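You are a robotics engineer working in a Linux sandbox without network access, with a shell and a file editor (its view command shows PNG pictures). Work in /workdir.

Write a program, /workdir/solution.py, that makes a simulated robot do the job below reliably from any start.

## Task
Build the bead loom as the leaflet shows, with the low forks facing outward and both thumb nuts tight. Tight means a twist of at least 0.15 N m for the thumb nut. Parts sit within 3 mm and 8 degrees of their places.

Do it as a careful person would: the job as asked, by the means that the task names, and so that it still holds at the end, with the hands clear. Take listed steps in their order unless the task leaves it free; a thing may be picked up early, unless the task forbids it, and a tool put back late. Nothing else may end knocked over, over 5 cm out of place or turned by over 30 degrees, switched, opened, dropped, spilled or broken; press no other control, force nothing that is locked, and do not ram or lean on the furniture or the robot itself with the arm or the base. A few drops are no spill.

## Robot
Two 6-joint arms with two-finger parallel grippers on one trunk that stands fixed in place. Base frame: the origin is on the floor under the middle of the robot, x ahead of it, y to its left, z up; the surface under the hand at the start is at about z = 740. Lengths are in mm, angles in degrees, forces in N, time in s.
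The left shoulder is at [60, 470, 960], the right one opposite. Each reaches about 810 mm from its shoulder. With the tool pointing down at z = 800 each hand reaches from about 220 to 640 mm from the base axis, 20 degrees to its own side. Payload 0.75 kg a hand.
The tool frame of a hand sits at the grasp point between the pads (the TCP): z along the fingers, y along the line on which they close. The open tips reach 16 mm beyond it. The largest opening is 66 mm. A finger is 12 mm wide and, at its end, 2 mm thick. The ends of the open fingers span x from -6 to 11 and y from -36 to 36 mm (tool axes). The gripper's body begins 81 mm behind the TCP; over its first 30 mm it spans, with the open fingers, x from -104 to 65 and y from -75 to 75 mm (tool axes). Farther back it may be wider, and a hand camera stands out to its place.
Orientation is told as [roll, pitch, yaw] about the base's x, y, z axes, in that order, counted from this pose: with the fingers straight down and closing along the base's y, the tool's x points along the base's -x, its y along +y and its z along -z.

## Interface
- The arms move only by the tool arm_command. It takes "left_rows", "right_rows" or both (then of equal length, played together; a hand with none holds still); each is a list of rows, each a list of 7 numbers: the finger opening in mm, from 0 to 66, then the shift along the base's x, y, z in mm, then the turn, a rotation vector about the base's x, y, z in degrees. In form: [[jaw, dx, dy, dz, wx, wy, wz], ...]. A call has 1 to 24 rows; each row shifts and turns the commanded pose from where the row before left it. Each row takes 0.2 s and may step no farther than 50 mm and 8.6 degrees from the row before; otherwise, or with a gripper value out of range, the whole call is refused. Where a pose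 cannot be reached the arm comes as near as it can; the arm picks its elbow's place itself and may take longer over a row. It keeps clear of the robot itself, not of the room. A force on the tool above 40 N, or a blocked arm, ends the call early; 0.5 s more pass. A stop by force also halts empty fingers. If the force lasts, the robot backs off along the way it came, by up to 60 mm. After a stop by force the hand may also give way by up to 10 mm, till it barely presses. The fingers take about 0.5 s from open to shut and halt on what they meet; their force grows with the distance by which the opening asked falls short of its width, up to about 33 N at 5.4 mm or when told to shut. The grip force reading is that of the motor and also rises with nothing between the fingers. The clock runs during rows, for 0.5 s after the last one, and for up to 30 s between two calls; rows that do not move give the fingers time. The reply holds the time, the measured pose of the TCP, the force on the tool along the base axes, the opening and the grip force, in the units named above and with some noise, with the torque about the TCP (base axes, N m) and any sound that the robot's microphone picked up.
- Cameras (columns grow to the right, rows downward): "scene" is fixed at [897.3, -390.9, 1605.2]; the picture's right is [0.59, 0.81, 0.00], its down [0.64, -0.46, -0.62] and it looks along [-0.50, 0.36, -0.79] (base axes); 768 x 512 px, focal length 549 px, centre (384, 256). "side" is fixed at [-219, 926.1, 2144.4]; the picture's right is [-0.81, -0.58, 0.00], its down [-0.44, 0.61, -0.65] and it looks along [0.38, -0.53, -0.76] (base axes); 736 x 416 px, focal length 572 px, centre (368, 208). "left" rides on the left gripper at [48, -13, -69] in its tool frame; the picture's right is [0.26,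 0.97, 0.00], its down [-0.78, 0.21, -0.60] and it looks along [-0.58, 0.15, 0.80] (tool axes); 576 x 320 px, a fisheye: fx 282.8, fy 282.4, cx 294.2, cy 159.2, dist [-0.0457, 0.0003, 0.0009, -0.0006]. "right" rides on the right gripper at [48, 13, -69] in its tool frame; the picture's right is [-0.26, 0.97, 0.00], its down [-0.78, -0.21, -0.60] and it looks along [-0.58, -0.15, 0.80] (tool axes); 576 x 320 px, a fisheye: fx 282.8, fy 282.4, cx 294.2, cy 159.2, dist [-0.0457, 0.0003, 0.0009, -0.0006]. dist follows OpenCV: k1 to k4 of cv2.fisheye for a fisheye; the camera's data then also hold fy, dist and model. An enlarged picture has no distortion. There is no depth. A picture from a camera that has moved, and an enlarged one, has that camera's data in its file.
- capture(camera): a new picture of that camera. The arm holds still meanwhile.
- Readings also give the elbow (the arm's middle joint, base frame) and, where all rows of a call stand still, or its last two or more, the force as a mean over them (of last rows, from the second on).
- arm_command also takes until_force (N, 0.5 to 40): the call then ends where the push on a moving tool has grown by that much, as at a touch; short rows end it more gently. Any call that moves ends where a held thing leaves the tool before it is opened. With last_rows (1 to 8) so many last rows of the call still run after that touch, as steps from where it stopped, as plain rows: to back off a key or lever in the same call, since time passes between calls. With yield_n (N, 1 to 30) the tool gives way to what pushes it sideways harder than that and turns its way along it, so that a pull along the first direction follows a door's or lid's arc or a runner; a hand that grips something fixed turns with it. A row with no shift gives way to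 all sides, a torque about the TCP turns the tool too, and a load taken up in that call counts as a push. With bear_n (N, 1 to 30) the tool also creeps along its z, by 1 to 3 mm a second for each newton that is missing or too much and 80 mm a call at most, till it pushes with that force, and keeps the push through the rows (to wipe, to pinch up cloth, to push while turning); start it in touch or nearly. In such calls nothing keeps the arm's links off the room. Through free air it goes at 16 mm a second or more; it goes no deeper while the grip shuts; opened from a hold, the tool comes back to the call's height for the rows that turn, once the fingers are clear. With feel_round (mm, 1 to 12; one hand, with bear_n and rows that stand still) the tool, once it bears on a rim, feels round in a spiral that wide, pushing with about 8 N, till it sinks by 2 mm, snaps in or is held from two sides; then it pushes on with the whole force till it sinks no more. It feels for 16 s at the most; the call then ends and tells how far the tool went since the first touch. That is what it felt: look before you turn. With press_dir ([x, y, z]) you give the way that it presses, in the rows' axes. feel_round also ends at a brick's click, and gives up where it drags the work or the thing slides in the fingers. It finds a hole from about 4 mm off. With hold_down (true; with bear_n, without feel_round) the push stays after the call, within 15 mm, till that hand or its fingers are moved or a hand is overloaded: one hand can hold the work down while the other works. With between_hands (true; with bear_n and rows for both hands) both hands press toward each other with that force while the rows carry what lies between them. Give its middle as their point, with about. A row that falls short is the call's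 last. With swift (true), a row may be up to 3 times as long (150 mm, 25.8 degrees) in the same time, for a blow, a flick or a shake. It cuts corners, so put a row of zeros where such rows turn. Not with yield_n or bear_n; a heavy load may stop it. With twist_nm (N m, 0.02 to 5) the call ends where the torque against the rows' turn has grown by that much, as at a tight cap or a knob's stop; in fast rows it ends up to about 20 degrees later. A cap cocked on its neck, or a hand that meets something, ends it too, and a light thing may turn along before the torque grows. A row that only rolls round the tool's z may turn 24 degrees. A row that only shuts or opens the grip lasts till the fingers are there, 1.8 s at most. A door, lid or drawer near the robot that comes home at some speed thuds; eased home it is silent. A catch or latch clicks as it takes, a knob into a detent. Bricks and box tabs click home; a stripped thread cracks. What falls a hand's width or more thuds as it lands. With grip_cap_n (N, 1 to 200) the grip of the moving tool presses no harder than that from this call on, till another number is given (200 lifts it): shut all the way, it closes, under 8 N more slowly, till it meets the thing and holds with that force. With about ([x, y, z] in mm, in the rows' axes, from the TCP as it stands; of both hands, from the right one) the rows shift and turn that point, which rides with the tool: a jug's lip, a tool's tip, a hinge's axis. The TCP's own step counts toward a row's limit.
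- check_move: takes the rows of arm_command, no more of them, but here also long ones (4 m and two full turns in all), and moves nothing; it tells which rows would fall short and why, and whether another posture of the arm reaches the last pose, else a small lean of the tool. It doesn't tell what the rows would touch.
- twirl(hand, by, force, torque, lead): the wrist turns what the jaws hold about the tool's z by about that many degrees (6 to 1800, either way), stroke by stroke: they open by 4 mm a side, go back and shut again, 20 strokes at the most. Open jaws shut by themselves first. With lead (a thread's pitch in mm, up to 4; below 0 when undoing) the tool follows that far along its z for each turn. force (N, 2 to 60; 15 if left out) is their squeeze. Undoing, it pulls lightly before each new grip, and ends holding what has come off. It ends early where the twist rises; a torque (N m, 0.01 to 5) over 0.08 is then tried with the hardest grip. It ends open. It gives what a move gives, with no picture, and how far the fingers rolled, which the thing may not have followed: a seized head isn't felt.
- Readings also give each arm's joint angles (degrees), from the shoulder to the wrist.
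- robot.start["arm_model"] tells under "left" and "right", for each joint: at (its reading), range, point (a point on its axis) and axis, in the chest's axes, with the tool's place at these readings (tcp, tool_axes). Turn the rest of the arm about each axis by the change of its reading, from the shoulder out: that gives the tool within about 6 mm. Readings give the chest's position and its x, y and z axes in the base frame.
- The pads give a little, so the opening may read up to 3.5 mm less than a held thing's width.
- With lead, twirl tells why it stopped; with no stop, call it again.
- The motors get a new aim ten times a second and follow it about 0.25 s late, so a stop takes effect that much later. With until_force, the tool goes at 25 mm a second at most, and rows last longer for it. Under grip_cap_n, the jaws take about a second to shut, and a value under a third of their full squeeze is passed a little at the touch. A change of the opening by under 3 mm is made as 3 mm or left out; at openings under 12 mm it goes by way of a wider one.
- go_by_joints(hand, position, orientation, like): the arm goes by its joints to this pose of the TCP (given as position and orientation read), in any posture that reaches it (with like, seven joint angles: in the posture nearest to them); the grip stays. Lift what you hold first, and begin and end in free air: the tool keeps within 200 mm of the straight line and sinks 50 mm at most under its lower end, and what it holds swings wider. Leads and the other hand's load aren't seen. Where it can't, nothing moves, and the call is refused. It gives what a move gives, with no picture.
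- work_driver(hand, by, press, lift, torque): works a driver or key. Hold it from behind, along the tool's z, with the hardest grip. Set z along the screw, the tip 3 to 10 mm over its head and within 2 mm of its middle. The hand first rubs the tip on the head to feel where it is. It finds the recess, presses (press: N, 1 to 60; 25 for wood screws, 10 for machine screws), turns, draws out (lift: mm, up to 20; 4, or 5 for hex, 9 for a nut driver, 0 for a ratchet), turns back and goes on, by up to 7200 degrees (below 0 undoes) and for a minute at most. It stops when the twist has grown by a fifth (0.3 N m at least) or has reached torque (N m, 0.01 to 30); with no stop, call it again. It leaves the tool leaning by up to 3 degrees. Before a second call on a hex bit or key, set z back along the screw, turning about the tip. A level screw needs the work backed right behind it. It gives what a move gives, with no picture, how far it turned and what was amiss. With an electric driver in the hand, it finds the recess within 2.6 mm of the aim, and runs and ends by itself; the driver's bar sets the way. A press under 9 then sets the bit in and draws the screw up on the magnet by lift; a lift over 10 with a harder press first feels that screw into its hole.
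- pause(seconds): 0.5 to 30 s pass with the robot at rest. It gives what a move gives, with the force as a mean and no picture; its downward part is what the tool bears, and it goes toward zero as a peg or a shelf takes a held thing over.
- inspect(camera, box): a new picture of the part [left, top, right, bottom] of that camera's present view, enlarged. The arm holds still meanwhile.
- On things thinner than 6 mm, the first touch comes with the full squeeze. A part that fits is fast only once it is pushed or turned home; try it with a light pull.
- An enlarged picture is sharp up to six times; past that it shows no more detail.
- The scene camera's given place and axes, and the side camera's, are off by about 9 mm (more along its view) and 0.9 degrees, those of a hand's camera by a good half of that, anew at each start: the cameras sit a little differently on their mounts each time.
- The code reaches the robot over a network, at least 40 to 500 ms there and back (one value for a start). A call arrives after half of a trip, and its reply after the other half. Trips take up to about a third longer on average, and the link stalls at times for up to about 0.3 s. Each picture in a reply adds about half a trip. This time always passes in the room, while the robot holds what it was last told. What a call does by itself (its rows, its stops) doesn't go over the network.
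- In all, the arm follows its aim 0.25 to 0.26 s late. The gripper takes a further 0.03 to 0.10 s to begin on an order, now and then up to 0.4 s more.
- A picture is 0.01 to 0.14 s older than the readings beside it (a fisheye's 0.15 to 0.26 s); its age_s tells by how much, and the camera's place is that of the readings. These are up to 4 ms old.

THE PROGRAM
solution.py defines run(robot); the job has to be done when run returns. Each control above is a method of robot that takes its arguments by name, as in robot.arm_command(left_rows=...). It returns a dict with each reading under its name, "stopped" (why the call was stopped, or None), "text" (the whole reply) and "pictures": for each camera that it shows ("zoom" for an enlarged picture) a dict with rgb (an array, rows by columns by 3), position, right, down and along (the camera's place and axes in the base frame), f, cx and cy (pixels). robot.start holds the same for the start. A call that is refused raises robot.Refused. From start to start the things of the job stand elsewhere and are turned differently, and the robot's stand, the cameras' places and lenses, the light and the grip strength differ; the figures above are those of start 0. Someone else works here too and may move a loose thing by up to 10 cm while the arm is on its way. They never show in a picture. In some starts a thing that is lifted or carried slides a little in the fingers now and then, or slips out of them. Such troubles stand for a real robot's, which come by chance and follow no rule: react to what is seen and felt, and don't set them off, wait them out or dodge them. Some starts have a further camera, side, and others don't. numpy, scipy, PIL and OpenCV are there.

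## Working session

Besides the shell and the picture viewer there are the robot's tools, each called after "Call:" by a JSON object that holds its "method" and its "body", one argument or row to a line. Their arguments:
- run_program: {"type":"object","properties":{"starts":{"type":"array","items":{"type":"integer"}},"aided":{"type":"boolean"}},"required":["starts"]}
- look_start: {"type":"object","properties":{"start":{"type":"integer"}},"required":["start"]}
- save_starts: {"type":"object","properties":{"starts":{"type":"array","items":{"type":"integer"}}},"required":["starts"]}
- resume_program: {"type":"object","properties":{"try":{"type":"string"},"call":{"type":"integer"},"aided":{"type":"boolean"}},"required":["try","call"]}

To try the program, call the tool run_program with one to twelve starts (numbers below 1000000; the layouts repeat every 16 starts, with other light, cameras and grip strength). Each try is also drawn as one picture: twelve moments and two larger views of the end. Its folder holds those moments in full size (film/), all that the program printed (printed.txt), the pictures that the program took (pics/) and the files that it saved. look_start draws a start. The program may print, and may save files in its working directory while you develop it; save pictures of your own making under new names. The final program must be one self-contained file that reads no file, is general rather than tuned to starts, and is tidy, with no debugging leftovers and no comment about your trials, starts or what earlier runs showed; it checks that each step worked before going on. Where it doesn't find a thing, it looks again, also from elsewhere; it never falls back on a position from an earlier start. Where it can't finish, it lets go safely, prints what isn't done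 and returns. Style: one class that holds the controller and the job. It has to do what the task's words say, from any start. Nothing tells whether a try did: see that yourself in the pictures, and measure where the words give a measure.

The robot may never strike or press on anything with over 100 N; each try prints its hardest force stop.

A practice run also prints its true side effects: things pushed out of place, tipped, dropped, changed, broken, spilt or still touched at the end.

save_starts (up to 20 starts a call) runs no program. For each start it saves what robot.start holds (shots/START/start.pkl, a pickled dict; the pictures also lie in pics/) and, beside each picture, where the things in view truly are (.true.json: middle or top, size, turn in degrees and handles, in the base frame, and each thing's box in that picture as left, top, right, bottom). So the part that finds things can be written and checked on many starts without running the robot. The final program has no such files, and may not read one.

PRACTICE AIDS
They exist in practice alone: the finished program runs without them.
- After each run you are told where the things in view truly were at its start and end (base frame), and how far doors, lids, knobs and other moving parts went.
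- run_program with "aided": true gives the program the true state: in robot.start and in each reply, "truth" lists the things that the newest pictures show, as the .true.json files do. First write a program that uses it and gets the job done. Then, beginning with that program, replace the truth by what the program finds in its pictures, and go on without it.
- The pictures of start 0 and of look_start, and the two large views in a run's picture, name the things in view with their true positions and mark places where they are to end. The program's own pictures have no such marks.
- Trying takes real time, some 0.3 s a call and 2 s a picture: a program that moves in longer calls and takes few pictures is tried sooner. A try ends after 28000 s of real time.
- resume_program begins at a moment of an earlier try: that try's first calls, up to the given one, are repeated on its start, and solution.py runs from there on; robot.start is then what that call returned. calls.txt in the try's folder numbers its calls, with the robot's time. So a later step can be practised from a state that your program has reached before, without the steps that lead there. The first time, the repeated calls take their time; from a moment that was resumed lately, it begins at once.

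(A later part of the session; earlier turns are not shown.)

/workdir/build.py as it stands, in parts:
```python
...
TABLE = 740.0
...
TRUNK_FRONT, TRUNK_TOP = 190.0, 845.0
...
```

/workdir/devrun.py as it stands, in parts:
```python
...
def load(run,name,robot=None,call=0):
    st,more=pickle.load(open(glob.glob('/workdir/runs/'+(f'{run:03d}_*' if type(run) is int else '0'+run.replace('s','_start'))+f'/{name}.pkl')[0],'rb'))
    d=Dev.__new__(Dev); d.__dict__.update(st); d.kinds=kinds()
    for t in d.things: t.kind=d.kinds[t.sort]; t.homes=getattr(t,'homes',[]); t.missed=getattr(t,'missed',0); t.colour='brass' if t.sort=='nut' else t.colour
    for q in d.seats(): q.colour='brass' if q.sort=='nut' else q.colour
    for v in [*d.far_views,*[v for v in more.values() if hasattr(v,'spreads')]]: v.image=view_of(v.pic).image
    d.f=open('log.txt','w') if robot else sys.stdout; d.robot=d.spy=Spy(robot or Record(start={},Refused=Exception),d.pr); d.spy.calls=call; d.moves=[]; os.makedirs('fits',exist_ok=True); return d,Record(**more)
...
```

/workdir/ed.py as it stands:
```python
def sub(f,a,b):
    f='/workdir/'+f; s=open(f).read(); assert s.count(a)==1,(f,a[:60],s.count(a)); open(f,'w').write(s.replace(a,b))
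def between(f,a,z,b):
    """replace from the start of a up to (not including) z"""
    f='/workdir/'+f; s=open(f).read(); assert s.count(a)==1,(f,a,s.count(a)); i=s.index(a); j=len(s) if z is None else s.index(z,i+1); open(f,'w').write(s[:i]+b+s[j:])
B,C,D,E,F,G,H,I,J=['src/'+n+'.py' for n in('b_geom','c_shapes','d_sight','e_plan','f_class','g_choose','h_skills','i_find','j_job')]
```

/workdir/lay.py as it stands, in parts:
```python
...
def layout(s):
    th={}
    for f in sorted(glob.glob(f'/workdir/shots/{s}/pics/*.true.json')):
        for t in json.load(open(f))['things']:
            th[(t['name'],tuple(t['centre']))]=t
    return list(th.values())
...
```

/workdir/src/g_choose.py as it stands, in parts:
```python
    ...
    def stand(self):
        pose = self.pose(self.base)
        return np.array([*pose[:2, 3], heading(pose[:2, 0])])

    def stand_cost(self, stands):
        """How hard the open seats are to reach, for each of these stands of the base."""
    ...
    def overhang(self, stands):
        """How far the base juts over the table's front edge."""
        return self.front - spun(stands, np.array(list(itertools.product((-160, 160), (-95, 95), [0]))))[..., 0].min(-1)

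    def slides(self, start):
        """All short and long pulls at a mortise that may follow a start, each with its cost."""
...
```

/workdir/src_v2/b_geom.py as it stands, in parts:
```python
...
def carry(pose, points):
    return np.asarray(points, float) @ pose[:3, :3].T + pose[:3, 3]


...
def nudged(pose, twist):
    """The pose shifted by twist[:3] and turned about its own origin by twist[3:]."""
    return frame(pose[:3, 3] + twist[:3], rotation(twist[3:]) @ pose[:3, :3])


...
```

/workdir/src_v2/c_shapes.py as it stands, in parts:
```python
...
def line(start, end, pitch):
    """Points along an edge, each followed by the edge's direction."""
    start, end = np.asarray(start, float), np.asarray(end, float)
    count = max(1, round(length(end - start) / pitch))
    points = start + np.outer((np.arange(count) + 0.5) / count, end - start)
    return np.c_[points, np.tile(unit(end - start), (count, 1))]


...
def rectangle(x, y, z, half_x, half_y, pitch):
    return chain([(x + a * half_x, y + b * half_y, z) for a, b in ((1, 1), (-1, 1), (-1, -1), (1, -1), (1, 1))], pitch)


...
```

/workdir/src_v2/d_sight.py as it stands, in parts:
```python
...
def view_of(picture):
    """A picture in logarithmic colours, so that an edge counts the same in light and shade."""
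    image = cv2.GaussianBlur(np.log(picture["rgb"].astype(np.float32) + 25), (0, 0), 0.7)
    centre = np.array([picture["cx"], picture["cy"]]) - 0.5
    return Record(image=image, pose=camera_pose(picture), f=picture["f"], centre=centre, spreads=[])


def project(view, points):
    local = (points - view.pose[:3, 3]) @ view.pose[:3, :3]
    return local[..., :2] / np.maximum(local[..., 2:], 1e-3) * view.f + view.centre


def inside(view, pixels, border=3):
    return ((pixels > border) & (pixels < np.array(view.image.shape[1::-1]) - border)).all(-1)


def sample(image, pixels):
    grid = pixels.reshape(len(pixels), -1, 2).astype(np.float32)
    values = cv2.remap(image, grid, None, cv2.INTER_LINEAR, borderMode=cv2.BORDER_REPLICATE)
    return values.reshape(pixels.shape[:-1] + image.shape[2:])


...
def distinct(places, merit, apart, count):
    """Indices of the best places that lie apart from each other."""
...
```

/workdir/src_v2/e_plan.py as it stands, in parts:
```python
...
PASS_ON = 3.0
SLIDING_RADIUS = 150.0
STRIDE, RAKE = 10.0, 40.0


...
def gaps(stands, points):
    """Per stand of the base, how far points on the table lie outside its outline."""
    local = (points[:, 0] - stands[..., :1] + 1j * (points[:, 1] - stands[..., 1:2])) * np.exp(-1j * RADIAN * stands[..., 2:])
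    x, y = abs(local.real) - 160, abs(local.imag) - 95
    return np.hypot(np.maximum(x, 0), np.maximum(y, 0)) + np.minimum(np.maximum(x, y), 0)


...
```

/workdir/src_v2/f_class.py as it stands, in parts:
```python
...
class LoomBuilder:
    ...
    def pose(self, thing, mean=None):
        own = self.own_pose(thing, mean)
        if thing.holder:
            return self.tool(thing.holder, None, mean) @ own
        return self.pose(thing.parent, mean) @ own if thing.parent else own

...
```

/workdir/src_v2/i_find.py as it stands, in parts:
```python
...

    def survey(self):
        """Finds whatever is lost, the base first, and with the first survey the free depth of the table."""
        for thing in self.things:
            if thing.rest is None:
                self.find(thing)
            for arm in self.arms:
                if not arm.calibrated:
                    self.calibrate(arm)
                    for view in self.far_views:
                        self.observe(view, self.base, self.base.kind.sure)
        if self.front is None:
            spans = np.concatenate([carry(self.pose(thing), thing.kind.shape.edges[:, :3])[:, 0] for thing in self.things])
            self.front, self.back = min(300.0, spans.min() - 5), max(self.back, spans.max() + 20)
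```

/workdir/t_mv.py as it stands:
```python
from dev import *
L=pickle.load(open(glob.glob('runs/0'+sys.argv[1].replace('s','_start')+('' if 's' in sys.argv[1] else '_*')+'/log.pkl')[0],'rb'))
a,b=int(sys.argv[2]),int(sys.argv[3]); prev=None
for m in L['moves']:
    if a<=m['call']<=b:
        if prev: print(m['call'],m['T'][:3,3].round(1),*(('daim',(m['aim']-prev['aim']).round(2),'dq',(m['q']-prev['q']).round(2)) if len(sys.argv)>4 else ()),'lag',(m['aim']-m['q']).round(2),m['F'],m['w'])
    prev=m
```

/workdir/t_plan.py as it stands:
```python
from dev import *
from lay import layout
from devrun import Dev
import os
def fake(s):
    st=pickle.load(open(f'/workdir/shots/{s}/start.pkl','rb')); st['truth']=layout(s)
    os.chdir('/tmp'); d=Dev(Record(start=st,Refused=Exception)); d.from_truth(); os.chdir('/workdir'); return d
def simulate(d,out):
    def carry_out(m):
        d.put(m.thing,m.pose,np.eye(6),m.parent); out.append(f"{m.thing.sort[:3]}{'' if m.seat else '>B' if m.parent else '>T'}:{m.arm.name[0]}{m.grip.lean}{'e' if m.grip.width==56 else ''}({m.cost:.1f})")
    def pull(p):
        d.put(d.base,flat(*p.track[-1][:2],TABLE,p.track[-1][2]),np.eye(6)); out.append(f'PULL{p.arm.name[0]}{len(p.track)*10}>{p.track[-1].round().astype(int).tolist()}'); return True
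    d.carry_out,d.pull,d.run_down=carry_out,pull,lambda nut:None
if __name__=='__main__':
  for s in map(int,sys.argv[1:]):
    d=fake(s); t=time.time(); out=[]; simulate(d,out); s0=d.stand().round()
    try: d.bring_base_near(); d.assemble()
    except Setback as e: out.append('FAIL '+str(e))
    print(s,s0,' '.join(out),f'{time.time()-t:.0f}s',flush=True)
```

```bash
cd /workdir; cat t_plan2.py; cat t_edge.py; cat devrun.py; cat sol_drop.py; ls shots/8 shots/8/pics
```

```text
from t_plan import *
EDGE=[200,200,250,250,300,250,250,300,300,244,250,250,250,250,300,200]
for s in map(int,sys.argv[2:]):
    d=fake(s); t=time.time(); out=[]; simulate(d,out); s0=d.stand().round()
    if sys.argv[1]=='new': d.front=max(EDGE[s],225.)
    try: d.bring_base_near(); d.assemble()
    except Setback as e: out.append('FAIL '+str(e))
    over=EDGE[s]-spun(d.stand(),rectangle(0,0,0,160,95,5))[:,0].min()
    print(s,EDGE[s],'over',round(over),'moves',len(out),'cost',round(float(d.stand_cost(d.stand())),1),'max',max(float(o.split('(')[1][:-1]) for o in out if '(' in o),*[o for o in out if 'PULL' in o or 'FAIL' in o],f'{time.time()-t:.0f}s',flush=True)
from devrun import *
seen={}
for f in sorted(glob.glob('runs/04[0-9]_*/rec_1[4-9].pkl')+glob.glob('runs/04[0-9]_*/rec_2[0-3].pkl')):
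    st=int(f.split('start')[1].split('/')[0]); run=f[6:8]+f's{st}'
    if st in seen: continue
    d,m=load(run,f.split('/')[-1][:-4])
    if m.thing.sort!='cup': continue
    out=[]
    for cam in d.cameras:
        v=view_of(cam.picture); v.pose=nudged(v.pose,d.mean[cam.slot])
        xs=np.arange(120,400,2.); X,Y=np.meshgrid(xs,np.arange(-500,501,20.)); px=project(v,np.stack([X,Y,0*X+TABLE],-1)); c=sample(v.image,px)
        g=np.linalg.norm(c[:,4:]-c[:,:-4],axis=-1)*inside(v,px)[:,2:-2]; g=np.median(g,0); i=distinct(xs[2:-2,None],g,12,3)
        out.append(cam.name+' '+' '.join(f'{xs[j+2]:.0f}:{g[j]:.2f}' for j in i))
    seen[st]=out
for st in sorted(seen,key=lambda s:s%16): print(st%16,st,*seen[st],sep=' | ')
from dev import *
import traceback,os
class Spy:
    """Wraps the robot: counts calls and pictures, keeps odd reply lines."""
    def __init__(s,robot,pr): s.robot=robot; s.start=robot.start; s.Refused=robot.Refused; s.pr=pr; s.calls=0; s.npic=0; s.last=robot.start; s.truth=robot.start.get('truth'); s.hist=[]
    def __getattr__(s,name):
        f=getattr(s.robot,name)
        def call(**kw):
            r=f(**kw); s.calls+=1
            if name in('inspect','capture'): s.npic+=1; s.pic=list(r['pictures'].values())[0]
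            if 'left_position' in r: s.last=r
            if r.get('truth'): s.truth=r['truth']
            ex=[l for l in r['text'].split('\n') if l and not l.startswith(('left_','right_','chest','t:','truth','stops so far')) and 'joints allow' not in l]
            if name not in('inspect','capture') and (ex or r.get('stopped')): s.pr('  !!',name,r.get('stopped'),ex)
            return r
        return call
class Dev(LoomBuilder):
    verbose=1
    def __init__(s,robot):
        s.f=open('log.txt','w'); s.spy=Spy(robot,s.pr); s.nfit=0; s.moves=[]; os.makedirs('fits',exist_ok=True); s.label=''
        super().__init__(s.spy)
    def pr(s,*a): print(f'[{s.spy.calls}]',*a,file=s.f,flush=True)
    def measure(s,view,thing,*a,**k):
        s.label=thing.name+('(held)' if thing.holder else ''); r=super().measure(view,thing,*a,**k); s.label=''; return r
    def look(s,arm):
        v=super().look(arm); v.n=s.spy.npic; v.pic=s.spy.pic; return v
    def look_from(s,cam,box):
        v=super().look_from(cam,box)
        if v: v.n=s.spy.npic; v.pic=s.spy.pic
        return v
    def match(s,view,thing,centre,radius,tumbled=False):
        s.quiet=True; t=time.time(); fits=super().match(view,thing,centre,radius,tumbled); s.quiet=False; fits=sorted(fits,key=lambda f:-proof(f))
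        s.pr(f'  match {thing.name} pic{view.n} {"close" if view.arm else "far"}{" tumbled"*tumbled} {time.time()-t:.0f}s',*[f'{proof(f):.2f}@{f.middle[0]:.0f},{f.middle[1]:.0f},{f.middle[2]-TABLE:.0f}/{heading(f.pose[:2,0]):.0f}/t{angle_between(f.pose[:3,2],UP):.0f}' for f in fits])
        return fits
    def recognise(s,view,thing,centre,radius):
        s.dump(f'rec_{view.n}',view=view,thing=thing,centre=centre,radius=radius); r=super().recognise(view,thing,centre,radius); s.pr('RECOG',thing.name,r,centre.round(),radius); return r
    def dump(s,name,**more):
        d={k:v for k,v in s.__dict__.items() if k not in('robot','spy','f','moves')}; vs=[*s.far_views,*[v for v in more.values() if hasattr(v,'spreads')]]
        keep=[(v.image,v.spreads) for v in vs]
        for v in vs: v.image,v.spreads=None,[]
        for k in s.kinds.values(): k.shape.outlines={}
        pickle.dump((d,more),open(name+'.pkl','wb'))
        for v,(a,b) in zip(vs,keep): v.image,v.spreads=a,b
    def sight(s,view,shape,where,blockers,*a):
        f=super().sight(view,shape,where,blockers,*a)
        if not hasattr(view,'n'): view.n=s.spy.npic; view.pic=s.spy.pic
        if getattr(s,'quiet',0): return f
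        s.nfit+=1
        s.pr(f'  fit{s.nfit} pic{view.n} {s.label} score {f.score:.2f} proof {proof(f):.2f} n {f.count} sur {f.surprise:.1f}',f.twist.round(1))
        cv2.imwrite(f'fits/{s.nfit:03d}.jpg',draw(view,[(shape,f.pose,blockers)],text=f'{s.nfit} {s.label} {f.score:.2f}'),[cv2.IMWRITE_JPEG_QUALITY,92])
        pickle.dump(dict(n=view.n,pic={k:v for k,v in view.pic.items() if k!='rgb'},pose=view.pose,shape=Record(**dict(vars(shape),outlines={})),expected=where(s.mean),doubt=f.doubt,bl=blockers,fit=f.pose,score=f.score,label=s.label),open(f'fits/{s.nfit:03d}.pkl','wb'))
        return f
    def play(s,arm,aims,*a,**k):
        r=super().play(arm,aims,*a,**k); L=s.spy.last
        s.moves.append(dict(call=s.spy.calls,h=arm.name,aim=arm.aim,q=arm.q,centre=arm.centre,T=s.tool(arm),F=L[arm.name+'_force'],M=L[arm.name+'_moment'],w=arm.opening)); return r
    def settle(s,arm,goal,point,height,tol):
        c=s.spy.calls
        try: return super().settle(arm,goal,point,height,tol)
        finally: s.pr('  settle',round(height,1),np.round(s.miss(arm,goal,point),2),'rot',twist_between(goal,s.tool(arm))[3:].round(1),s.spy.calls-c,'calls')
    def lower(s,arm,goal,point,mouth):
        c=s.spy.calls; r=super().lower(arm,goal,point,mouth); s.pr('  lower',np.round(s.miss(arm,goal,point),2),'F',arm.force,s.spy.calls-c,'calls'); return r
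    def stir(s,arm,goal,point,radius):
        super().stir(arm,goal,point,radius); s.pr('  STIR',radius,np.round(s.miss(arm,goal,point),2))
    def carry_out(s,m):
        checkpoint(s); s.pr('MOVE',m.thing.name,s.pose(m.thing)[:3,3].round(),m.arm.name,'lean',m.grip.lean,'w',m.grip.width,'cost',round(m.cost,1),'to','seat' if m.seat else 'base' if m.parent else 'table',m.pose[:3,3].round()); return super().carry_out(m)
    def pull(s,p):
        checkpoint(s); s.pr('PULL',p.arm.name,p.handle,s.stand().round(1),'->',p.track[-1].round(1)); r=super().pull(p); s.pr('  pulled',s.stand().round(1)); return r
    def rake(s,t):
        s.pr('RAKE',t.name,s.pose(t)[:3,3].round()); return super().rake(t)
    def sits_in(s,thing,seat,above=0.):
        r=super().sits_in(thing,seat,above); off=inverse(s.pose(s.base)@seat.pose)@s.pose(thing)
        if length(off[:3,3])<15 and not above: s.pr('  sits',thing.name,r,off[:3,3].round(1),'tilt',round(angle_between(off[:3,thing.kind.axis or 2]*np.sign(off[1,1] if thing.kind.axis==1 else 1),np.eye(3)[thing.kind.axis or 2]),1))
        return r
    def recover(s):
        s.dump(f'sb_{s.spy.calls}'); return super().recover()
    def stroke(s,arm,nut,angle,**k):
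        r=super().stroke(arm,nut,angle,**k); s.pr('  stroke',angle,r,'q6',round(arm.q[5]),'M',round(arm.twist,2),'w',arm.opening,'g',s.spy.last[arm.name+'_grip_force'],'off',carry(inverse(s.tool(arm)),s.pose(nut)[:3,3]).round(1),'z',round(s.pose(nut)[2,3]-TABLE,1)); return r
    def tighten(s,arm,nut):
        r=super().tighten(arm,nut); s.pr('  tighten',np.array(r).T.round(2).tolist()); return r
    def survey(s):
        super().survey()
        if not hasattr(s,'compared'):
            from lay import layout
            s.compared=1; s.compare(layout(int(os.getcwd().split('start')[-1])%16))
    def report(s,t): s.pr('REPORT',t); print(t)
    def snap(s,P,rad,tag,cams=None):
        for cam in s.cameras:
            if cams and cam.name not in cams: continue
            p=cam.picture; v=Record(pose=nudged(camera_pose(p),s.mean[cam.slot]),f=p['f'],centre=np.array([p['cx'],p['cy']]))
            u=project(v,np.array(P,float)); h=p['f']*rad/length(P-v.pose[:3,3]); H,W=p['rgb'].shape[:2]
            b=[max(0,u[0]-h*1.4),max(0,u[1]-h),min(W,u[0]+h*1.4),min(H,u[1]+h)]
            if b[2]-b[0]>20 and b[3]-b[1]>20:
                im=s.spy.inspect(camera=cam.name,box=[int(x) for x in b])['pictures']['zoom']['rgb'][...,::-1].copy(); cv2.putText(im,f'{s.spy.calls} {tag}',(4,20),0,.7,(255,255,0),2); cv2.imwrite(f'snap_{s.spy.npic:03d}_{tag}.jpg',im)
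    def from_truth(s):
        tr=s.spy.start['truth']; T=lambda n:[t for t in tr if n in t['name']]; D=spread(3,3,.05,.02,.02,1.5)
        def at(t): return flat(*t['centre'][:2],TABLE,t['yaw'])
        s.put(s.base,at(T('base')[0]),spread(1,1,.05,.02,.02,.5))
        u=T('upright'); c=np.mean([t['centre'] for t in u],0); s.put(s.block,flat(*c[:2],TABLE,u[0]['yaw'])@flat(-4,0,0),D)
        u=T('roller')+T('spring'); c=np.mean([t['centre'] for t in u],0); s.put(s.cradle,flat(*c[:2],TABLE,u[0]['yaw']),D)
        for c,th in s.spools.items(): s.put(th,at(T(c)[0]),D)
        for th,t in zip(s.nuts,T('nut')): s.put(th,at(t),D)
        s.put(s.cup,at(T('cup')[0]),D)
        near=[s.pose(t)[0,3]-t.kind.size for t in s.things if not t.parent and t.kind.grips]
        s.front=min(300,min(near)-5); s.back=max(650,max(carry(s.pose(t),t.kind.shape.edges[:,:3])[:,0].max() for t in s.things)+20)
    def compare(s,truth):
        out=[]
        for t in s.things:
            key={'base':'base','block':'block','cradle':'cradle','spool':t.colour,'nut':'nut','cup':'cup','upright':'upright','roller':'roller','bar':'spring'}[t.sort]
            if not any(t is k for k in s.known()): out.append(t.sort+' LOST'); continue
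            m=carry(s.pose(t),t.kind.shape.middle); tr=min((x for x in truth if key in x['name']),key=lambda x:length((m-x['centre'])[:2]),default=dict(centre=m,yaw=0))
            out.append(f"{t.sort[:3]} {length((m-tr['centre'])[:2]):.0f}"+(f"/{wrapped(heading(s.pose(t)[:2,0])-tr['yaw']):.0f}" if t.sort in('base','upright') else ''))
        s.pr('COMPARE',' '.join(out))
    def save(s):
        pickle.dump(dict(moves=s.moves,mean=s.mean),open('log.pkl','wb'))
        for a in s.arms: s.pr(a.name,'zeros',s.mean[a.zeros],'mount',s.mean[a.mount],'eye',s.mean[a.eye])
        for t in s.known(): s.pr(t.name,s.pose(t)[:3,3].round(1),rotation_vector(s.pose(t)[:3,:3]).round(1))
def guarded(d,f):
    try: f()
    except Exception: d.pr(traceback.format_exc())
    d.save()
def checkpoint(d):
    far,d.far_views=d.far_views,[]; d.dump(f'ck_{d.spy.calls}'); d.far_views=far
def load(run,name,robot=None,call=0):
    st,more=pickle.load(open(glob.glob('/workdir/runs/'+(f'{run:03d}_*' if type(run) is int else '0'+run.replace('s','_start'))+f'/{name}.pkl')[0],'rb'))
    d=Dev.__new__(Dev); d.__dict__.update(st); d.kinds=kinds()
    for t in d.things: t.kind=d.kinds[t.sort]; t.homes=getattr(t,'homes',[]); t.missed=getattr(t,'missed',0); t.colour='brass' if t.sort=='nut' else t.colour
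    for q in d.seats(): q.colour='brass' if q.sort=='nut' else q.colour
    for v in [*d.far_views,*[v for v in more.values() if hasattr(v,'spreads')]]: v.image=view_of(v.pic).image
    d.f=open('log.txt','w') if robot else sys.stdout; d.robot=d.spy=Spy(robot or Record(start={},Refused=Exception),d.pr); d.spy.calls=call; d.moves=[]; os.makedirs('fits',exist_ok=True); return d,Record(**more)
def restore(robot,run,call): return load(run,f'ck_{call}',robot,call)[0]
import sys; sys.path.insert(0,'/workdir')
from devrun import *
class Drop(Dev):
    """lets go of some parts in mid-air"""
    def fly(s,arm,pose):
        if arm.held and s.plan.get(arm.held.sort,0)>0 and s.rng.random()<.6 and length(s.tool(arm)[:2,3]-pose[:2,3])>30:
            s.plan[arm.held.sort]-=1; u=s.rng.uniform(0,1); T=s.tool(arm); orig=s.nudge
            def nudge(arm,aims,*a,**k):
                del s.nudge; i=min(1,len(aims)-1); a0=aims[i-1] if i else arm.aim
                s.play(arm,aims[:i]+[a0+u*(aims[i]-a0)]); s.pr('DROP',arm.held.name,s.pose(arm.held)[:3,3].round(),'u',round(u,2))
                arm.jaw=min(66.,arm.opening+9); s.play(arm,[],2); arm.jaw=0.; s.play(arm,[],2); orig(arm,[],1)
            s.nudge=nudge
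        super().fly(arm,pose)
def run(robot):
    d=Drop(robot); n=int(os.getcwd().split('start')[-1]); d.rng=np.random.default_rng(n)
    d.plan=[dict(nut=1,upright=1,bar=1,cup=1),dict(spool=1,nut=1,roller=1,upright=1),dict(cup=1,upright=1,roller=1,bar=1)][n%3]
    guarded(d,d.build)
shots/8:
pics
start.pkl

shots/8/pics:
000_left.json
000_left.png
000_left.true.json
000_right.json
000_right.png
000_right.true.json
000_scene.json
000_scene.png
000_scene.true.json
000_side.json
000_side.png
000_side.true.json
```

```bash
cd /workdir; cat t_plan.py; cat lay.py; python3 - <<'E'
from lay import layout
for t in layout(8): print(t['name'],[round(x) for x in t['centre']],t.get('yaw'))
E
python3 -c "
import cv2
a=cv2.imread('shots/8/pics/000_scene.png'); cv2.imwrite('v/a.png',cv2.resize(a,None,fx=1.6,fy=1.6,interpolation=cv2.INTER_CUBIC))"
```

```text
from dev import *
from lay import layout
from devrun import Dev
import os
def fake(s):
    st=pickle.load(open(f'/workdir/shots/{s}/start.pkl','rb')); st['truth']=layout(s)
    os.chdir('/tmp'); d=Dev(Record(start=st,Refused=Exception)); d.from_truth(); os.chdir('/workdir'); return d
def simulate(d,out):
    def carry_out(m):
        d.put(m.thing,m.pose,np.eye(6),m.parent); out.append(f"{m.thing.sort[:3]}{'' if m.seat else '>B' if m.parent else '>T'}:{m.arm.name[0]}{m.grip.lean}{'e' if m.grip.width==56 else ''}({m.cost:.1f})")
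    def pull(p):
        d.put(d.base,flat(*p.track[-1][:2],TABLE,p.track[-1][2]),np.eye(6)); out.append(f'PULL{p.arm.name[0]}{len(p.track)*10}>{p.track[-1].round().astype(int).tolist()}'); return True
    d.carry_out,d.pull,d.run_down=carry_out,pull,lambda nut:None
if __name__=='__main__':
  for s in map(int,sys.argv[1:]):
    d=fake(s); t=time.time(); out=[]; simulate(d,out); s0=d.stand().round()
    try: d.bring_base_near(); d.assemble()
    except Setback as e: out.append('FAIL '+str(e))
    print(s,s0,' '.join(out),f'{time.time()-t:.0f}s',flush=True)
import json,glob,numpy as np,pickle
def layout(s):
    th={}
    for f in sorted(glob.glob(f'/workdir/shots/{s}/pics/*.true.json')):
        for t in json.load(open(f))['things']:
            th[(t['name'],tuple(t['centre']))]=t
    return list(th.values())
if __name__=='__main__':
    for s in range(16):
        L=layout(s); st=pickle.load(open(f'shots/{s}/start.pkl','rb'))
        print(s,len(L),list(st['pictures']),np.round(st['pictures']['scene']['position']),' '.join(f"{t['name'].split()[-1] if 'spool' not in t['name'] else t['name'].split()[0]}({t['centre'][0]:.0f},{t['centre'][1]:.0f}"+(f",{t['yaw']:.0f})" if t['size'][0]>100 else ')') for t in L if t['name'] not in('loom upright','warp roller','spring bar')))
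loom base [559, 45, 773] 96.0
loom upright [575, 408, 790] -94.0
loom upright [504, 413, 790] -94.0
loom upright [568, 312, 790] -94.0
loom upright [497, 317, 790] -94.0
warp roller [555, -183, 761] -86.0
spring bar [559, -233, 759] -86.0
warp roller [562, -283, 761] -86.0
spring bar [566, -333, 759] -86.0
teal thread spool [679, 341, 758] 28.0
red thread spool [456, -377, 758] 4.0
bead cup [383, -206, 754] 135.0
thumb nut [401, 121, 746] 99.0
thumb nut [383, -45, 746] 46.0
parts block [536, 367, 749] -94.0
```

View /workdir/v/a.png

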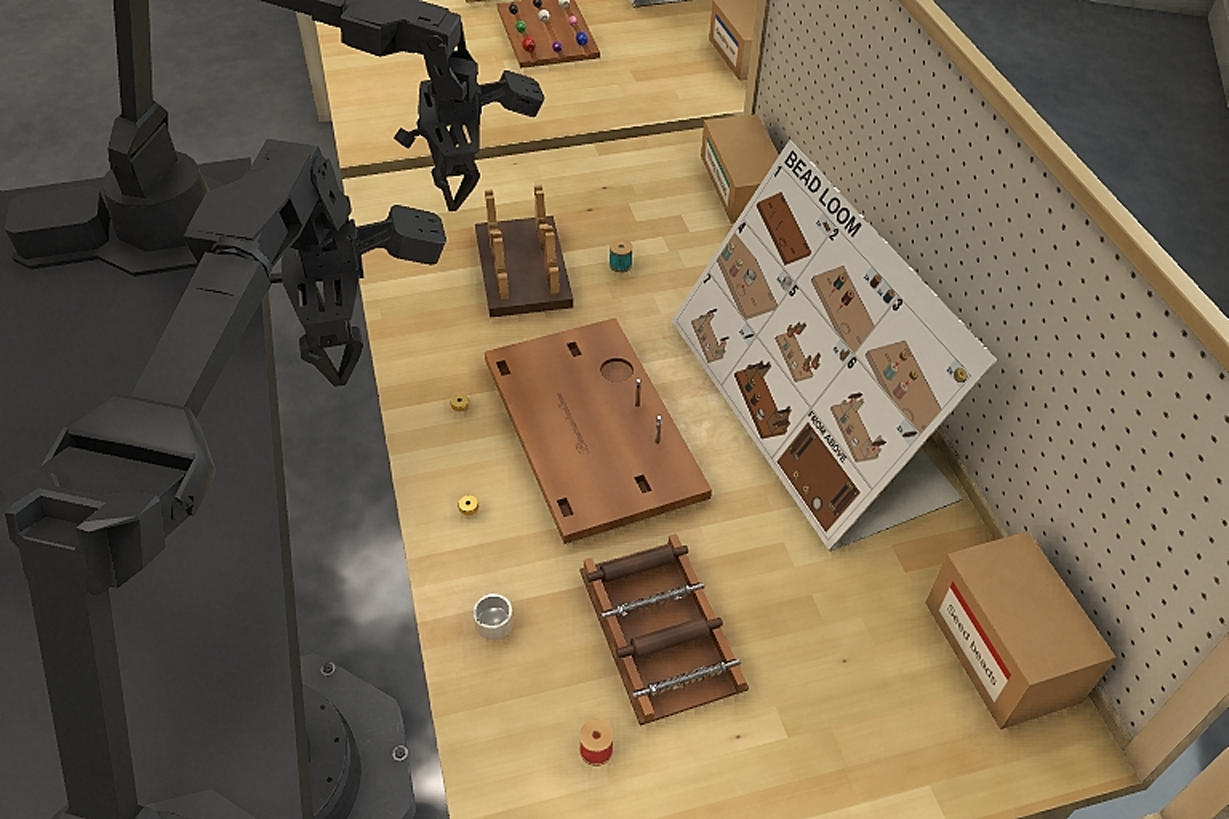

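```bash
cd /workdir; grep -n "def base_shape" -A22 src/c_shapes.py | cut -c1-170; grep -n "^[A-Z_, ]* = " src/c_shapes.py | cut -c1-170; cat > t_l8.py <<'E'
from t_plan import *
d=fake(8); d.front=300.
walls = np.vstack([carry(d.pose(rack), rectangle(0, 0, 0, 100, 62, 8)[:, :3]) for rack in (d.block, d.cradle)]+ [line((d.back - 30, -300, 0), (d.back - 30, 300, 0), 10)[:, :3]])
print('back',d.back)
for yaw in range(-180,180,15):
    X,Y=np.meshgrid(np.arange(380,560,8.),np.arange(-300,300,10.)); S=np.stack([X,Y,0*X+yaw],-1).reshape(-1,3)
    out=[]
    for over in (0,10,20):
        ok=(gaps(S,walls).min(-1)>14)&(d.overhang(S)<=over)
        if ok.any():
            c=d.stand_cost(S[ok]); out.append(f'{ok.sum():4d} {S[ok][c.argmin()][:2]} {c.min():.1f}')
    print(yaw,*out,sep=' | ')
E
python3 t_l8.py
```

```text
74:def base_shape():
75-    edges = [rectangle(0, 0, PLATE, 160, 95, 6), ring(*RECESS, PLATE, 22.1, 4)]
76-    edges += [rectangle(x, y, PLATE, 13.25, 6.25, 3) for x, y in MORTISES]
77-    studs = STUDS.values()
78-    return shape_of(edges, [cuboid((-160, -95, 0), (160, 95, PLATE))] + [drum(x, y, PLATE, STUD_TOP, 2.7) for x, y in studs],
79-                    [bulk(0, 0, 0, PLATE, 160, 95)] + [bulk(x, y, PLATE, STUD_TOP, 0, 0, 3) for x, y in studs],
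80-                    [rod((x, y, PLATE + 4), (x, y, STUD_TOP - 2), 2.85) for x, y in studs], 4)
81-
82-
83-def block_shape():
84-    edges = [rectangle(0, 0, BLOCK, 95, 60, 5), rectangle(0, 0, 0, 95, 60, 7)]
85-    return shape_of(edges, [cuboid((-95, -60, 0), (95, 60, BLOCK))], [bulk(0, 0, 0, BLOCK, 95, 60)])
86-
87-
88-def cradle_shape():
89-    spans = ((-100, -81.2), (-68.8, -29), (-21, 18.8), (31.2, 71), (79, 100))
90-    edges = [rectangle((a + b) / 2, y, 22, (b - a) / 2, 5, 5) for a, b in spans for y in (-52, 52)]
91-    edges += [line((x, -47, 6), (x, 47, 6), 5) for x in (-100, 100)] + [line((-100, y, 0), (100, y, 0), 7) for y in (-62, 62)]
92-    solids = [cuboid((-100, -62, 0), (100, 62, 6))] + [cuboid((-100, y - 5, 0), (100, y + 5, 20)) for y in (-52, 52)]
93-    return shape_of(edges, solids, [bulk(0, 0, 0, 6, 100, 62)] + [bulk(0, y, 0, 22, 100, 5) for y in (-52, 52)])
94-
95-
96-def spool_shape():
5:TABLE = 740.0
6:PLATE = 20.0
7:BLOCK = 18.0
8:STUD_TOP = 67.0
9:STUDS = {"teal": (-68, -62), "red": (-2, -62)}
10:RECESS = (66, -60)
11:RECESS_DEPTH = 7.0
12:MORTISES = [(122, 80), (122, -20), (-122, 80), (-122, -20)]
13:SOCKETS = [(48, 36), (48, -36), (-48, 36), (-48, -36)]
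14:NOTCHES = [(-75, 21), (25, 21), (-25, 19), (75, 19)]
15:TENON = 14.0
16:SPOOL_HEIGHT = 35.8
17:NUT_FOOT = 56.0
18:LOW_FORK = (16.6, 30.7)
19:HIGH_FORK = (-13.3, 66.5)
164:FINGER_SECTIONS = ((16, -2.1, 7.8, 0, 1.5), (-40, -23, 19, 5.7, 25), (-50, -27, 30, 7, 27), (-62, -27, 30, 7, 27),
166:HAND_BOXES = (((-24, -76, -112), (24, 76, -81)), ((-32, -32, -200), (30, 32, -112)), ((-104, -23, -135), (-50, 23, -84)),
back 716.0953700241688
-180 |  140 [460. 130.] 19.1 |  160 [452. 130.] 17.6 |  180 [444. 120.] 16.2
-165 |   36 [484. 120.] 30.0 |   54 [476. 120.] 27.4 |   88 [460. 110.] 18.3
-150 |   13 [484.  80.] 21.9 |   40 [468.  80.] 18.3
-135 |    9 [484.  70.] 20.7 |   19 [476.  70.] 19.0 |   30 [468.  70.] 17.6
-120 |   25 [468.  70.] 16.9 |   33 [460.  70.] 15.5 |   55 [444.  80.] 13.6
-105 |   69 [436.  60.] 12.8 |   78 [428.  80.] 11.8 |   90 [420.  80.] 11.0
-90 |  157 [396.  60.] 11.0 |  166 [388.  60.] 10.5 |  206 [380. -70.] 8.2
-75 |   78 [436.  30.] 16.9 |   86 [428.   0.] 15.8 |   94 [420.   0.] 14.9
-60 |   22 [468.  30.] 30.5 |   28 [460.  20.] 26.0 |   44 [444.  10.] 20.9
-45 |    7 [484. 100.] 39.2 |   15 [476. 110.] 35.8 |   23 [468. 100.] 33.3
-30 |   12 [484. 110.] 38.6 |   38 [468. 100.] 33.6
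-15 |   32 [484. 120.] 37.3 |   48 [476. 120.] 34.6 |   81 [460.   0.] 25.3
0 |  140 [460. -30.] 24.1 |  160 [452. -30.] 22.1 |  180 [444. -40.] 17.8
15 |   36 [484. -40.] 41.1 |   54 [476. -50.] 36.7 |   88 [460. -50.] 23.3
30 |   13 [484. -40.] 36.7 |   40 [468. -20.] 24.9
45 |    9 [484. -10.] 46.4 |   19 [476. -20.] 41.3 |   30 [468. -30.] 37.0
60 |   25 [468.  10.] 47.9 |   33 [460.   0.] 43.0 |   55 [444. -30.] 33.4
75 |   69 [436. 100.] 36.0 |   78 [428. 100.] 32.9 |   90 [420. 100.] 30.2
90 |  157 [396.  90.] 27.3 |  166 [388.  40.] 17.1 |  206 [ 380. -110.] 6.6
105 |   78 [436.  70.] 45.7 |   86 [428.  70.] 42.6 |   94 [420.  70.] 39.7
120 |   22 [468.  70.] 71.3 |   28 [460.  70.] 53.3 |   44 [444.  90.] 40.4
135 |    7 [484. 100.] 54.4 |   15 [476. 110.] 48.1 |   23 [468. 110.] 44.3
150 |   12 [484. 130.] 47.7 |   38 [468. 140.] 28.2
165 |   32 [484. 150.] 29.7 |   48 [476. 150.] 27.2 |   81 [460. 130.] 22.4
```

```bash
cd /workdir; diff src_v2/g_choose.py src/g_choose.py | cut -c1-200; sed -n 1,60p src/d_sight.py
```

```text
107,108c107,111
<         overhang = self.front - spun(stands, rectangle(0, 0, 0, 160, 95, 40))[..., 0].min(-1)
<         return total + np.maximum(overhang, 0) ** 2 / 600
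---
>         return total
> 
>     def overhang(self, stands):
>         """How far the base juts over the table's front edge."""
>         return self.front - spun(stands, np.array(list(itertools.product((-160, 160), (-95, 95), [0]))))[..., 0].min(-1)
127c130,131
<             blocked = (gaps(stands, walls).min(-1) < least_gap) | (span > 650) | (span < 270) | (stands[..., 0] < self.front + 55)
---
>             blocked = (gaps(stands, walls).min(-1) < least_gap) | (span > 650) | (span < 270)
>             blocked |= self.overhang(stands) > max(self.overhang(start.stand), 0)
138c142,144
<         """Sequences of up to three pulls that leave the base at a better stand, the best first."""
---
>         """Sequences of pulls that leave the base at a better stand, the best first.
> 
>         They have up to three pulls, and more, with wider turns of the base, only while seats remain hard to reach."""
141,142c147,149
<         for _ in range(3):
<             options = [option for start in starts for option in self.slides(start)]
---
>         for depth in range(7):
>             hard = depth > 0 and self.stand_cost(min(plans, key=lambda plan: plan.cost).stand) > OUT_OF_REACH / 2
>             options = [option for start in starts for option in self.slides(start)] if depth < 3 or hard else []
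145,146c152,154
<             places = np.array([option.stand for option in options]) * (1, 1, 2.5)
<             starts = [options[index] for index in distinct(places, [-option.cost for option in options], 35, 10)]
---
>             stands, merits = np.array([option.stand for option in options]), [-option.cost for option in options]
>             chosen = distinct(stands * (1, 1, 2.5), merits, 35, 10) + distinct(stands * (0.1, 0.1, 1), merits, 9, 30 * hard)
>             starts = [options[index] for index in sorted(set(chosen))]


# --------------------------------------------------------------------------- seeing

FAINT = 0.02


def camera_pose(picture):
    left, _, right = np.linalg.svd(np.array([picture["right"], picture["down"], picture["along"]], float).T)
    return frame(picture["position"], left @ right)


def view_of(picture):
    """A picture in logarithmic colours, so that an edge counts the same in light and shade."""
    image = cv2.GaussianBlur(np.log(picture["rgb"].astype(np.float32) + 25), (0, 0), 0.7)
    centre = np.array([picture["cx"], picture["cy"]]) - 0.5
    return Record(image=image, pose=camera_pose(picture), f=picture["f"], centre=centre, spreads=[])


def project(view, points):
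    local = (points - view.pose[:3, 3]) @ view.pose[:3, :3]
    return local[..., :2] / np.maximum(local[..., 2:], 1e-3) * view.f + view.centre


def inside(view, pixels, border=3):
    return ((pixels > border) & (pixels < np.array(view.image.shape[1::-1]) - border)).all(-1)


def sample(image, pixels):
    grid = pixels.reshape(len(pixels), -1, 2).astype(np.float32)
    values = cv2.remap(image, grid, None, cv2.INTER_LINEAR, borderMode=cv2.BORDER_REPLICATE)
    return values.reshape(pixels.shape[:-1] + image.shape[2:])


def hidden(points, eye, solids):
    """Which points lie behind one of the convex solids, each an array of planes."""
    result = np.zeros(len(points), bool)
    for planes in solids:
        near = points @ planes[:, :3].T + planes[:, 3]
        far = planes[:, :3] @ eye + planes[:, 3]
        cross = near / np.where(abs(near - far) < 1e-9, 1e-9, near - far)
        enter = np.where(near > far, cross, 0).max(1)
        leave = np.where(near <= far, cross, 1).min(1)
        result |= np.maximum(enter, 0) < np.minimum(leave, 1)
    return result


def edges_toward(shape, eye):
    """The shape's edges together with the outlines that its round faces show to an eye."""
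    pieces = [shape.edges]
    for start, end, radius in shape.rods:
        axis = unit(end - start)
        across = eye - start - axis * ((eye - start) @ axis)
        part = min(radius / max(length(across), 1e-6), 1)
        for side in (-1, 1):
            offset = radius * (part * unit(across) + side * math.sqrt(1 - part ** 2) * np.cross(axis, unit(across)))
            pieces.append(line(start + offset, end + offset, shape.pitch))
    return np.vstack(pieces)
```

```bash
cd /workdir; cp src/g_choose.py /tmp/g_deep.py; python3 - <<'E'
from ed import *
sub(G,"""        return total

    def overhang""","""        overhang = self.overhang(stands)
        return total + np.maximum(overhang, 0) / 6 + np.maximum(overhang - MOST_OVERHANG, 0) / 2

    def overhang""")
sub(G,"max(self.overhang(start.stand), 0)","max(self.overhang(start.stand), MOST_OVERHANG)")
between(G,'        """Sequences of pulls that leave','        limit =','''        """Sequences of up to three pulls that leave the base at a better stand, the best first."""
        here = Record(pulls=[], stand=self.stand(), swept=False, effort=0.0)
        plans, starts = [], [here]
        for _ in range(3):
            options = [option for start in starts for option in self.slides(start)]
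            if not options:
                break
            places = np.array([option.stand for option in options]) * (1, 1, 2.5)
            starts = [options[index] for index in distinct(places, [-option.cost for option in options], 35, 10)]
            plans += starts
''')
sub(E,"SLIDING_RADIUS = 150.0\n","SLIDING_RADIUS = 150.0\nMOST_OVERHANG = 20.0\n")
sub(I,"""    def survey(self):""",'''    def table_edge(self):
        """The table's front edge: the nearest line across on which the colour changes in a fixed camera's picture."""
        x, y = np.meshgrid(np.arange(120, 400, 2.0), np.arange(-500, 501, 20.0))
        edges = [TRUNK_FRONT + 35]
        for camera in self.cameras:
            view = view_of(camera.picture)
            view.pose = nudged(view.pose, self.mean[camera.slot])
            pixels = project(view, np.stack([x, y, np.full_like(x, TABLE)], -1))
            colours = sample(view.image, pixels)
            steps = np.median(np.linalg.norm(colours[:, 4:] - colours[:, :-4], axis=-1) * inside(view, pixels)[:, 2:-2], 0)
            edges += [x[0, index + 2] for index in distinct(x[0, 2:-2, None], steps, 12, 3) if steps[index] > 0.3]
        return max(edges)

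    def survey(self):''')
sub(I,"self.front, self.back = min(300.0, spans.min() - 5), max","self.front, self.back = min(self.table_edge(), spans.min() - 5), max")
E
sh mk.sh; (python3 t_plan2.py new 8 0 1 2 3 4 5 6 > /tmp/p1.txt &  python3 t_plan2.py new 7 9 10 11 12 13 14 15 > /tmp/p2.txt; wait); cat /tmp/p1.txt /tmp/p2.txt | cut -c1-220
cat > t_edge2.py <<'E'
from devrun import *
seen={}
for f in sorted(glob.glob('runs/04[0-9]_*/rec_1[4-9].pkl')+glob.glob('runs/04[0-9]_*/rec_2[0-3].pkl')):
    st=int(f.split('start')[1].split('/')[0]); run=f[6:8]+f's{st}'
    if st in seen: continue
    d,m=load(run,f.split('/')[-1][:-4])
    if m.thing.sort!='cup': continue
    seen[st]=d.table_edge()
EDGE=[200,200,250,250,300,250,250,300,300,180,250,250,250,250,300,200]
print(*[f'{st%16}:{EDGE[st%16]}/{seen[st]:.0f}' for st in sorted(seen,key=lambda s:s%16)])
E
python3 t_edge2.py
```

```text
8 300 over 15 moves 23 cost 2.5 max 5.9 PULLr180>[442, 41, 66] PULLl80>[401, 67, 81] PULLl50>[383, 97, 89] 21s
0 200 over -23 moves 15 cost 0.3 max 3.4 PULLl160>[346, 66, 102] PULLr60>[324, 30, 92] 11s
1 200 over -26 moves 17 cost 0.0 max 3.8 PULLr80>[399, 12, 69] PULLl60>[358, -24, 75] 11s
2 250 over -1 moves 18 cost 0.0 max 7.6 PULLl240>[351, -89, 88] 9s
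3 250 over 1 moves 18 cost 0.2 max 3.8 PULLr50>[348, -52, 92] 9s
4 300 over 1 moves 18 cost 0.2 max 7.0 PULLr70>[435, 16, -105] PULLl50>[414, 51, -98] 11s
5 250 over -8 moves 19 cost 0.0 max 8.4 PULLl190>[403, -87, -69] 13s
6 250 over 16 moves 16 cost 2.7 max 6.4 PULLr90>[401, -16, 5] 7s
7 300 over 3 moves 18 cost 0.5 max 5.1 PULLr110>[487, -50, -116] PULLl150>[396, -55, -89] 12s
9 244 over -1 moves 16 cost 0.0 max 4.3 PULLl70>[367, -37, -80] 8s
10 250 over -4 moves 19 cost 0.0 max 6.2 PULLl160>[364, 80, 104] PULLr80>[353, 136, 92] 15s
11 250 over -1 moves 16 cost 0.0 max 6.0 PULLl90>[412, -36, -1] 7s
12 250 over 8 moves 17 cost 1.3 max 5.9 PULLr90>[404, 25, 181] 9s
13 250 over -43 moves 19 cost 0.0 max 7.7 PULLr80>[429, 59, -107] 13s
14 300 over 1 moves 18 cost 0.2 max 8.5 PULLr110>[486, 32, -112] PULLl160>[402, -49, -87] 12s
15 200 over -21 moves 15 cost 0.7 max 6.3 PULLl90>[386, 72, 3] 9s
0:200/225 0:200/225 1:200/225 1:200/238 2:250/252 2:250/250 3:250/250 4:300/300 5:250/252 5:250/254 6:250/250 7:300/302 7:300/302 8:300/302 8:300/298 9:180/225 9:180/244 10:250/252 10:250/252 11:250/248 11:250/250 12:250/248 12:250/250 13:250/252 13:250/250 14:300/302 15:200/225
```

```bash
cd /workdir; for s in 40 44 42; do echo == $s; grep -n "base is not seen" -B9 runs/049_start$s/log.txt | cut -c1-150 | head -24; done
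```

```text
== 40
123-[123] PULL right [-122.   80.   20.] [556.9  40.5  96.2] -> [455.5  75.7  61.6]
124-[128]   fit50 pic29 base score 0.80 proof 0.80 n 250 sur 1.1 [-0.7  0.1  0.1 -0.1 -0.  -0. ]
125-[134]   settle 11 [ 1.13 10.89] rot [ 0.  -0.5 -0.4] 4 calls
126-[139]   lower [ 1.74 -0.61] F [-7.9 -6.2  3.2] 5 calls
127-[147]   fit51 pic30 base score 0.90 proof 0.77 n 85 sur 1.0 [-0.8 -2.2 -0.4  0.1  0.1  2.1]
128-[155]   fit52 pic31 base score 0.92 proof 0.89 n 96 sur 1.6 [-9.5  0.3 -0.3 -0.1 -0.2 -2. ]
129-[160]   fit53 pic32 base score 0.93 proof 0.85 n 91 sur 1.1 [ 4.  -7.2 -0.6 -0.1 -0.1 -0.6]
130-[163]   fit54 pic33 base score 0.93 proof 0.85 n 92 sur 0.5 [ 2.8 -2.3 -0.  -0.   0.   1.6]
131-[168]   fit55 pic34 base score 0.41 proof 0.41 n 247 sur 5.5 [-4.1 -5.1 -0.4  0.   0.4 -3.6]
132:[168] REPORT Setback: the base is not seen where it should be.
== 44
112-[83]   settle 2.0 [0.69 2.43] rot [ 0.1  0.1 -0.2] 4 calls
113-[85]   lower [2.56 0.65] F [-2.9  1.5  6.1] 2 calls
114-[91]   fit45 pic24 teal spool score 0.66 proof 0.66 n 110 sur 1.6 [ 3.  -0.9 -0.  -0.  -0.4 -0.1]
115-[91] PULL right [122.  80.  20.] [457.7 -42.5 173.8] -> [367.9  48.8 137. ]
116-[95]   fit46 pic25 base score 0.90 proof 0.90 n 189 sur 1.0 [ 0.1  0.4  0.2  0.2  0.1 -0. ]
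117-[101]   settle 11 [0.12 9.91] rot [-0.2 -0.8  0.1] 4 calls
118-[108]   lower [ 0.37 -0.51] F [ 1.  -0.1 11.7] 7 calls
119-[115]   fit47 pic26 base score 0.91 proof 0.49 n 54 sur 1.8 [14.6 -5.6  0.5  0.2  0.   3.4]
120-[121]   fit48 pic27 base score 0.26 proof 0.05 n 27 sur 3.2 [ 31.2 -15.3   0.1   0.    0.    5.4]
121:[121] REPORT Setback: the base is not seen where it should be.
== 42
413-[879]   fit212 pic103 upright score 0.78 proof 0.78 n 95 sur 0.5 [ 0.  -0.   0.1 -0.2 -0.2  0. ]
414-[882]   fit213 pic104 upright score 0.82 proof 0.82 n 110 sur 1.2 [-0.2 -0.6 -0.6 -0.1  0.1 -0.1]
415-[882] RECOG upright True [494. 254. 854.] 130
416-[882] PULL left [122. -20.  20.] [386.4 135.2 103. ] -> [390.1  15.4 104.7]
417-[886]   fit214 pic105 base score 0.77 proof 0.77 n 322 sur 0.9 [ 0.  -0.2  0.2 -0.1  0.  -0.1]
418-[892]   settle 11 [ 0.5  11.31] rot [-0.2 -0.2  0.1] 4 calls
419-[897]   lower [ 0.59 -1.34] F [-1.4  0.6  2.2] 5 calls
420-[906]   fit215 pic106 base score 0.83 proof 0.83 n 117 sur 2.2 [ 8.8 11.2 -1.   0.1  0.2  0.4]
421-[911]   fit216 pic107 base score 0.28 proof 0.13 n 57 sur 3.8 [ 23.9 -37.7  -0.4   0.   -0.1  -1.8]
422:[911] REPORT Setback: the base is not seen where it should be.
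```

```bash
cd /workdir; python3 - <<'E'
import cv2,numpy as np
L=[('40',54),('40',55),('44',47),('44',48),('42',215),('42',216)]
ims=[cv2.resize(cv2.imread(f'runs/049_start{s}/fits/{n:03d}.jpg'),(720,505)) for s,n in L]
cv2.imwrite('v/a.png',np.vstack([np.hstack(ims[i:i+2]) for i in (0,2,4)]))
E
python3 t_mv.py 49s40 158 168 | cut -c1-170; python3 t_mv.py 49s44 108 121 | cut -c1-170;  python3 t_mv.py 49s42 897 911 | cut -c1-170
```

```text
158 [339.6   1.  773.5] lag [ 2.93  0.4   0.15  0.85 -0.52  1.04] [2.2, -8.7, 9.5] 0.0
159 [335.    3.9 773.1] lag [ 3.07  0.44 -0.24  0.48  0.06  1.08] [4.5, -8.7, 8.6] 0.0
161 [335.    4.1 773.4] lag [ 3.72  0.36  0.14  1.07 -0.59  1.03] [3.0, -12.3, 10.5] 0.0
162 [327.9   8.8 773.9] lag [ 4.52  0.02  0.18  1.59 -0.79  0.69] [6.9, -9.8, 9.8] 0.0
164 [317.   15.5 772.3] lag [-0.83 -1.31 -0.22 -0.66 -0.26  0.21] [1.5, 8.9, -1.8] 0.0
165 [317.4  15.6 774.9] lag [-0.76 -2.23 -0.27 -0.22 -0.62  0.1 ] [0.3, 2.4, -4.8] 0.0
166 [321.8  13.1 823. ] lag [-0.2  -2.11 -0.47 -0.14 -0.47  0.4 ] [-0.1, -0.5, -3.6] 0.0
167 [322.2  13.3 823.8] lag [-0.18 -2.12 -0.28 -0.15 -0.66  0.36] [0.0, 1.3, -3.9] 66.0
108 [ 332.5 -108.2  765.4] lag [-0.03  0.93 -0.69 -0.12 -0.64  0.15] [1.0, -0.1, 11.7] 0.0
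109 [ 332.6 -108.   765.5] lag [ 0.7   0.05 -1.37  0.42 -0.82  0.64] [-7.5, -12.1, 4.8] 0.0
110 [ 332.6 -106.7  765.7] lag [ 1.91 -0.25 -1.27  0.95 -1.    0.16] [-1.9, -10.9, 5.8] 0.0
111 [ 330.  -100.4  767.9] lag [ 2.61 -0.54 -0.98  1.13 -1.03  0.14] [0.3, -12.0, 5.9] 0.0
112 [320.8 -83.8 774.3] lag [ 1.94 -0.12 -0.82  0.95 -0.83  0.42] [-1.8, -11.6, 2.3] 0.0
113 [313.6 -75.4 775.4] lag [ 1.97  0.06 -0.75  0.99 -1.5   0.43] [-5.7, -17.2, 8.1] 0.0
114 [304.6 -58.  777. ] lag [ 1.3   0.48 -0.76  0.58 -0.54  0.48] [-3.9, -12.0, 8.9] 0.0
116 [298.3 -50.8 776.4] lag [ 1.08  0.6  -0.81  0.52 -0.69  0.41] [-2.6, -9.4, 7.2] 0.0
117 [294.1 -40.9 776.4] lag [ 1.19  0.71 -0.72  0.6  -0.82  0.23] [-3.9, -11.5, 9.6] 0.0
118 [290.  -32.3 776.6] lag [ 1.51  1.2  -1.34  0.47 -0.37  0.62] [-1.1, -10.6, 12.3] 0.0
119 [270.6 -18.2 765.7] lag [ 0.06 -0.12 -0.87  0.26 -0.39  0.41] [-5.6, -10.6, 3.1] 0.0
120 [269.3  -6.8 764.2] lag [ 0.01 -0.23 -0.8   0.27 -0.22  0.41] [-5.1, -13.3, 2.6] 0.0
897 [379.7 256.3 765.7] lag [-0.15 -0.08 -0.08  0.18 -0.49 -0.37] [-1.4, 0.6, 2.2] 0.0
898 [379.1 255.1 763.7] lag [ 0.65 -0.07 -0.78  0.31 -0.15  0.25] [-5.0, 5.8, 4.9] 0.0
899 [379.9 252.1 763.8] lag [ 1.71  0.07 -1.28  0.68 -0.64  0.51] [-6.5, 12.5, 5.7] 0.0
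900 [379.6 249.7 764. ] lag [ 2.45 -0.3  -1.46  0.84 -0.8   0.43] [-4.9, 11.8, 5.3] 0.0
901 [377.7 238.7 765.9] lag [ 2.16 -0.65 -1.08  0.61 -1.03  0.42] [-3.0, 11.0, 2.6] 0.0
902 [378.7 228.4 767.6] lag [ 2.47 -0.21 -1.51  0.47 -0.73  0.85] [-8.2, 15.0, 9.0] 0.0
903 [378.8 211.5 770.8] lag [ 1.89 -0.5  -1.41  0.72 -0.8  -0.02] [-6.4, 12.3, 2.4] 0.0
904 [380.5 202.  771.8] lag [ 2.31 -0.06 -1.59  0.76 -0.91  0.27] [-8.5, 17.7, 16.0] 0.0
905 [380.3 181.1 779.2] lag [ 1.05 -0.9  -0.99  0.15 -0.61  0.23] [-2.4, 3.8, -1.0] 0.0
907 [376.7 163.6 783.8] lag [-0.06 -0.18 -1.03  0.23  0.06  0.09] [-5.2, 5.3, 2.4] 0.0
908 [378.3 153.3 782.4] lag [ 0.23 -0.22 -0.92  0.13 -0.29  0.22] [-4.7, 5.3, 2.5] 0.0
909 [377.4 140.8 780.7] lag [ 0.17 -0.12 -1.15 -0.01  0.02  0.64] [-5.7, 7.1, 1.5] 0.0
910 [379.2 137.4 779.7] lag [ 0.34 -0.   -1.26 -0.02  0.23  0.42] [-4.6, 6.3, 1.7] 0.0
```

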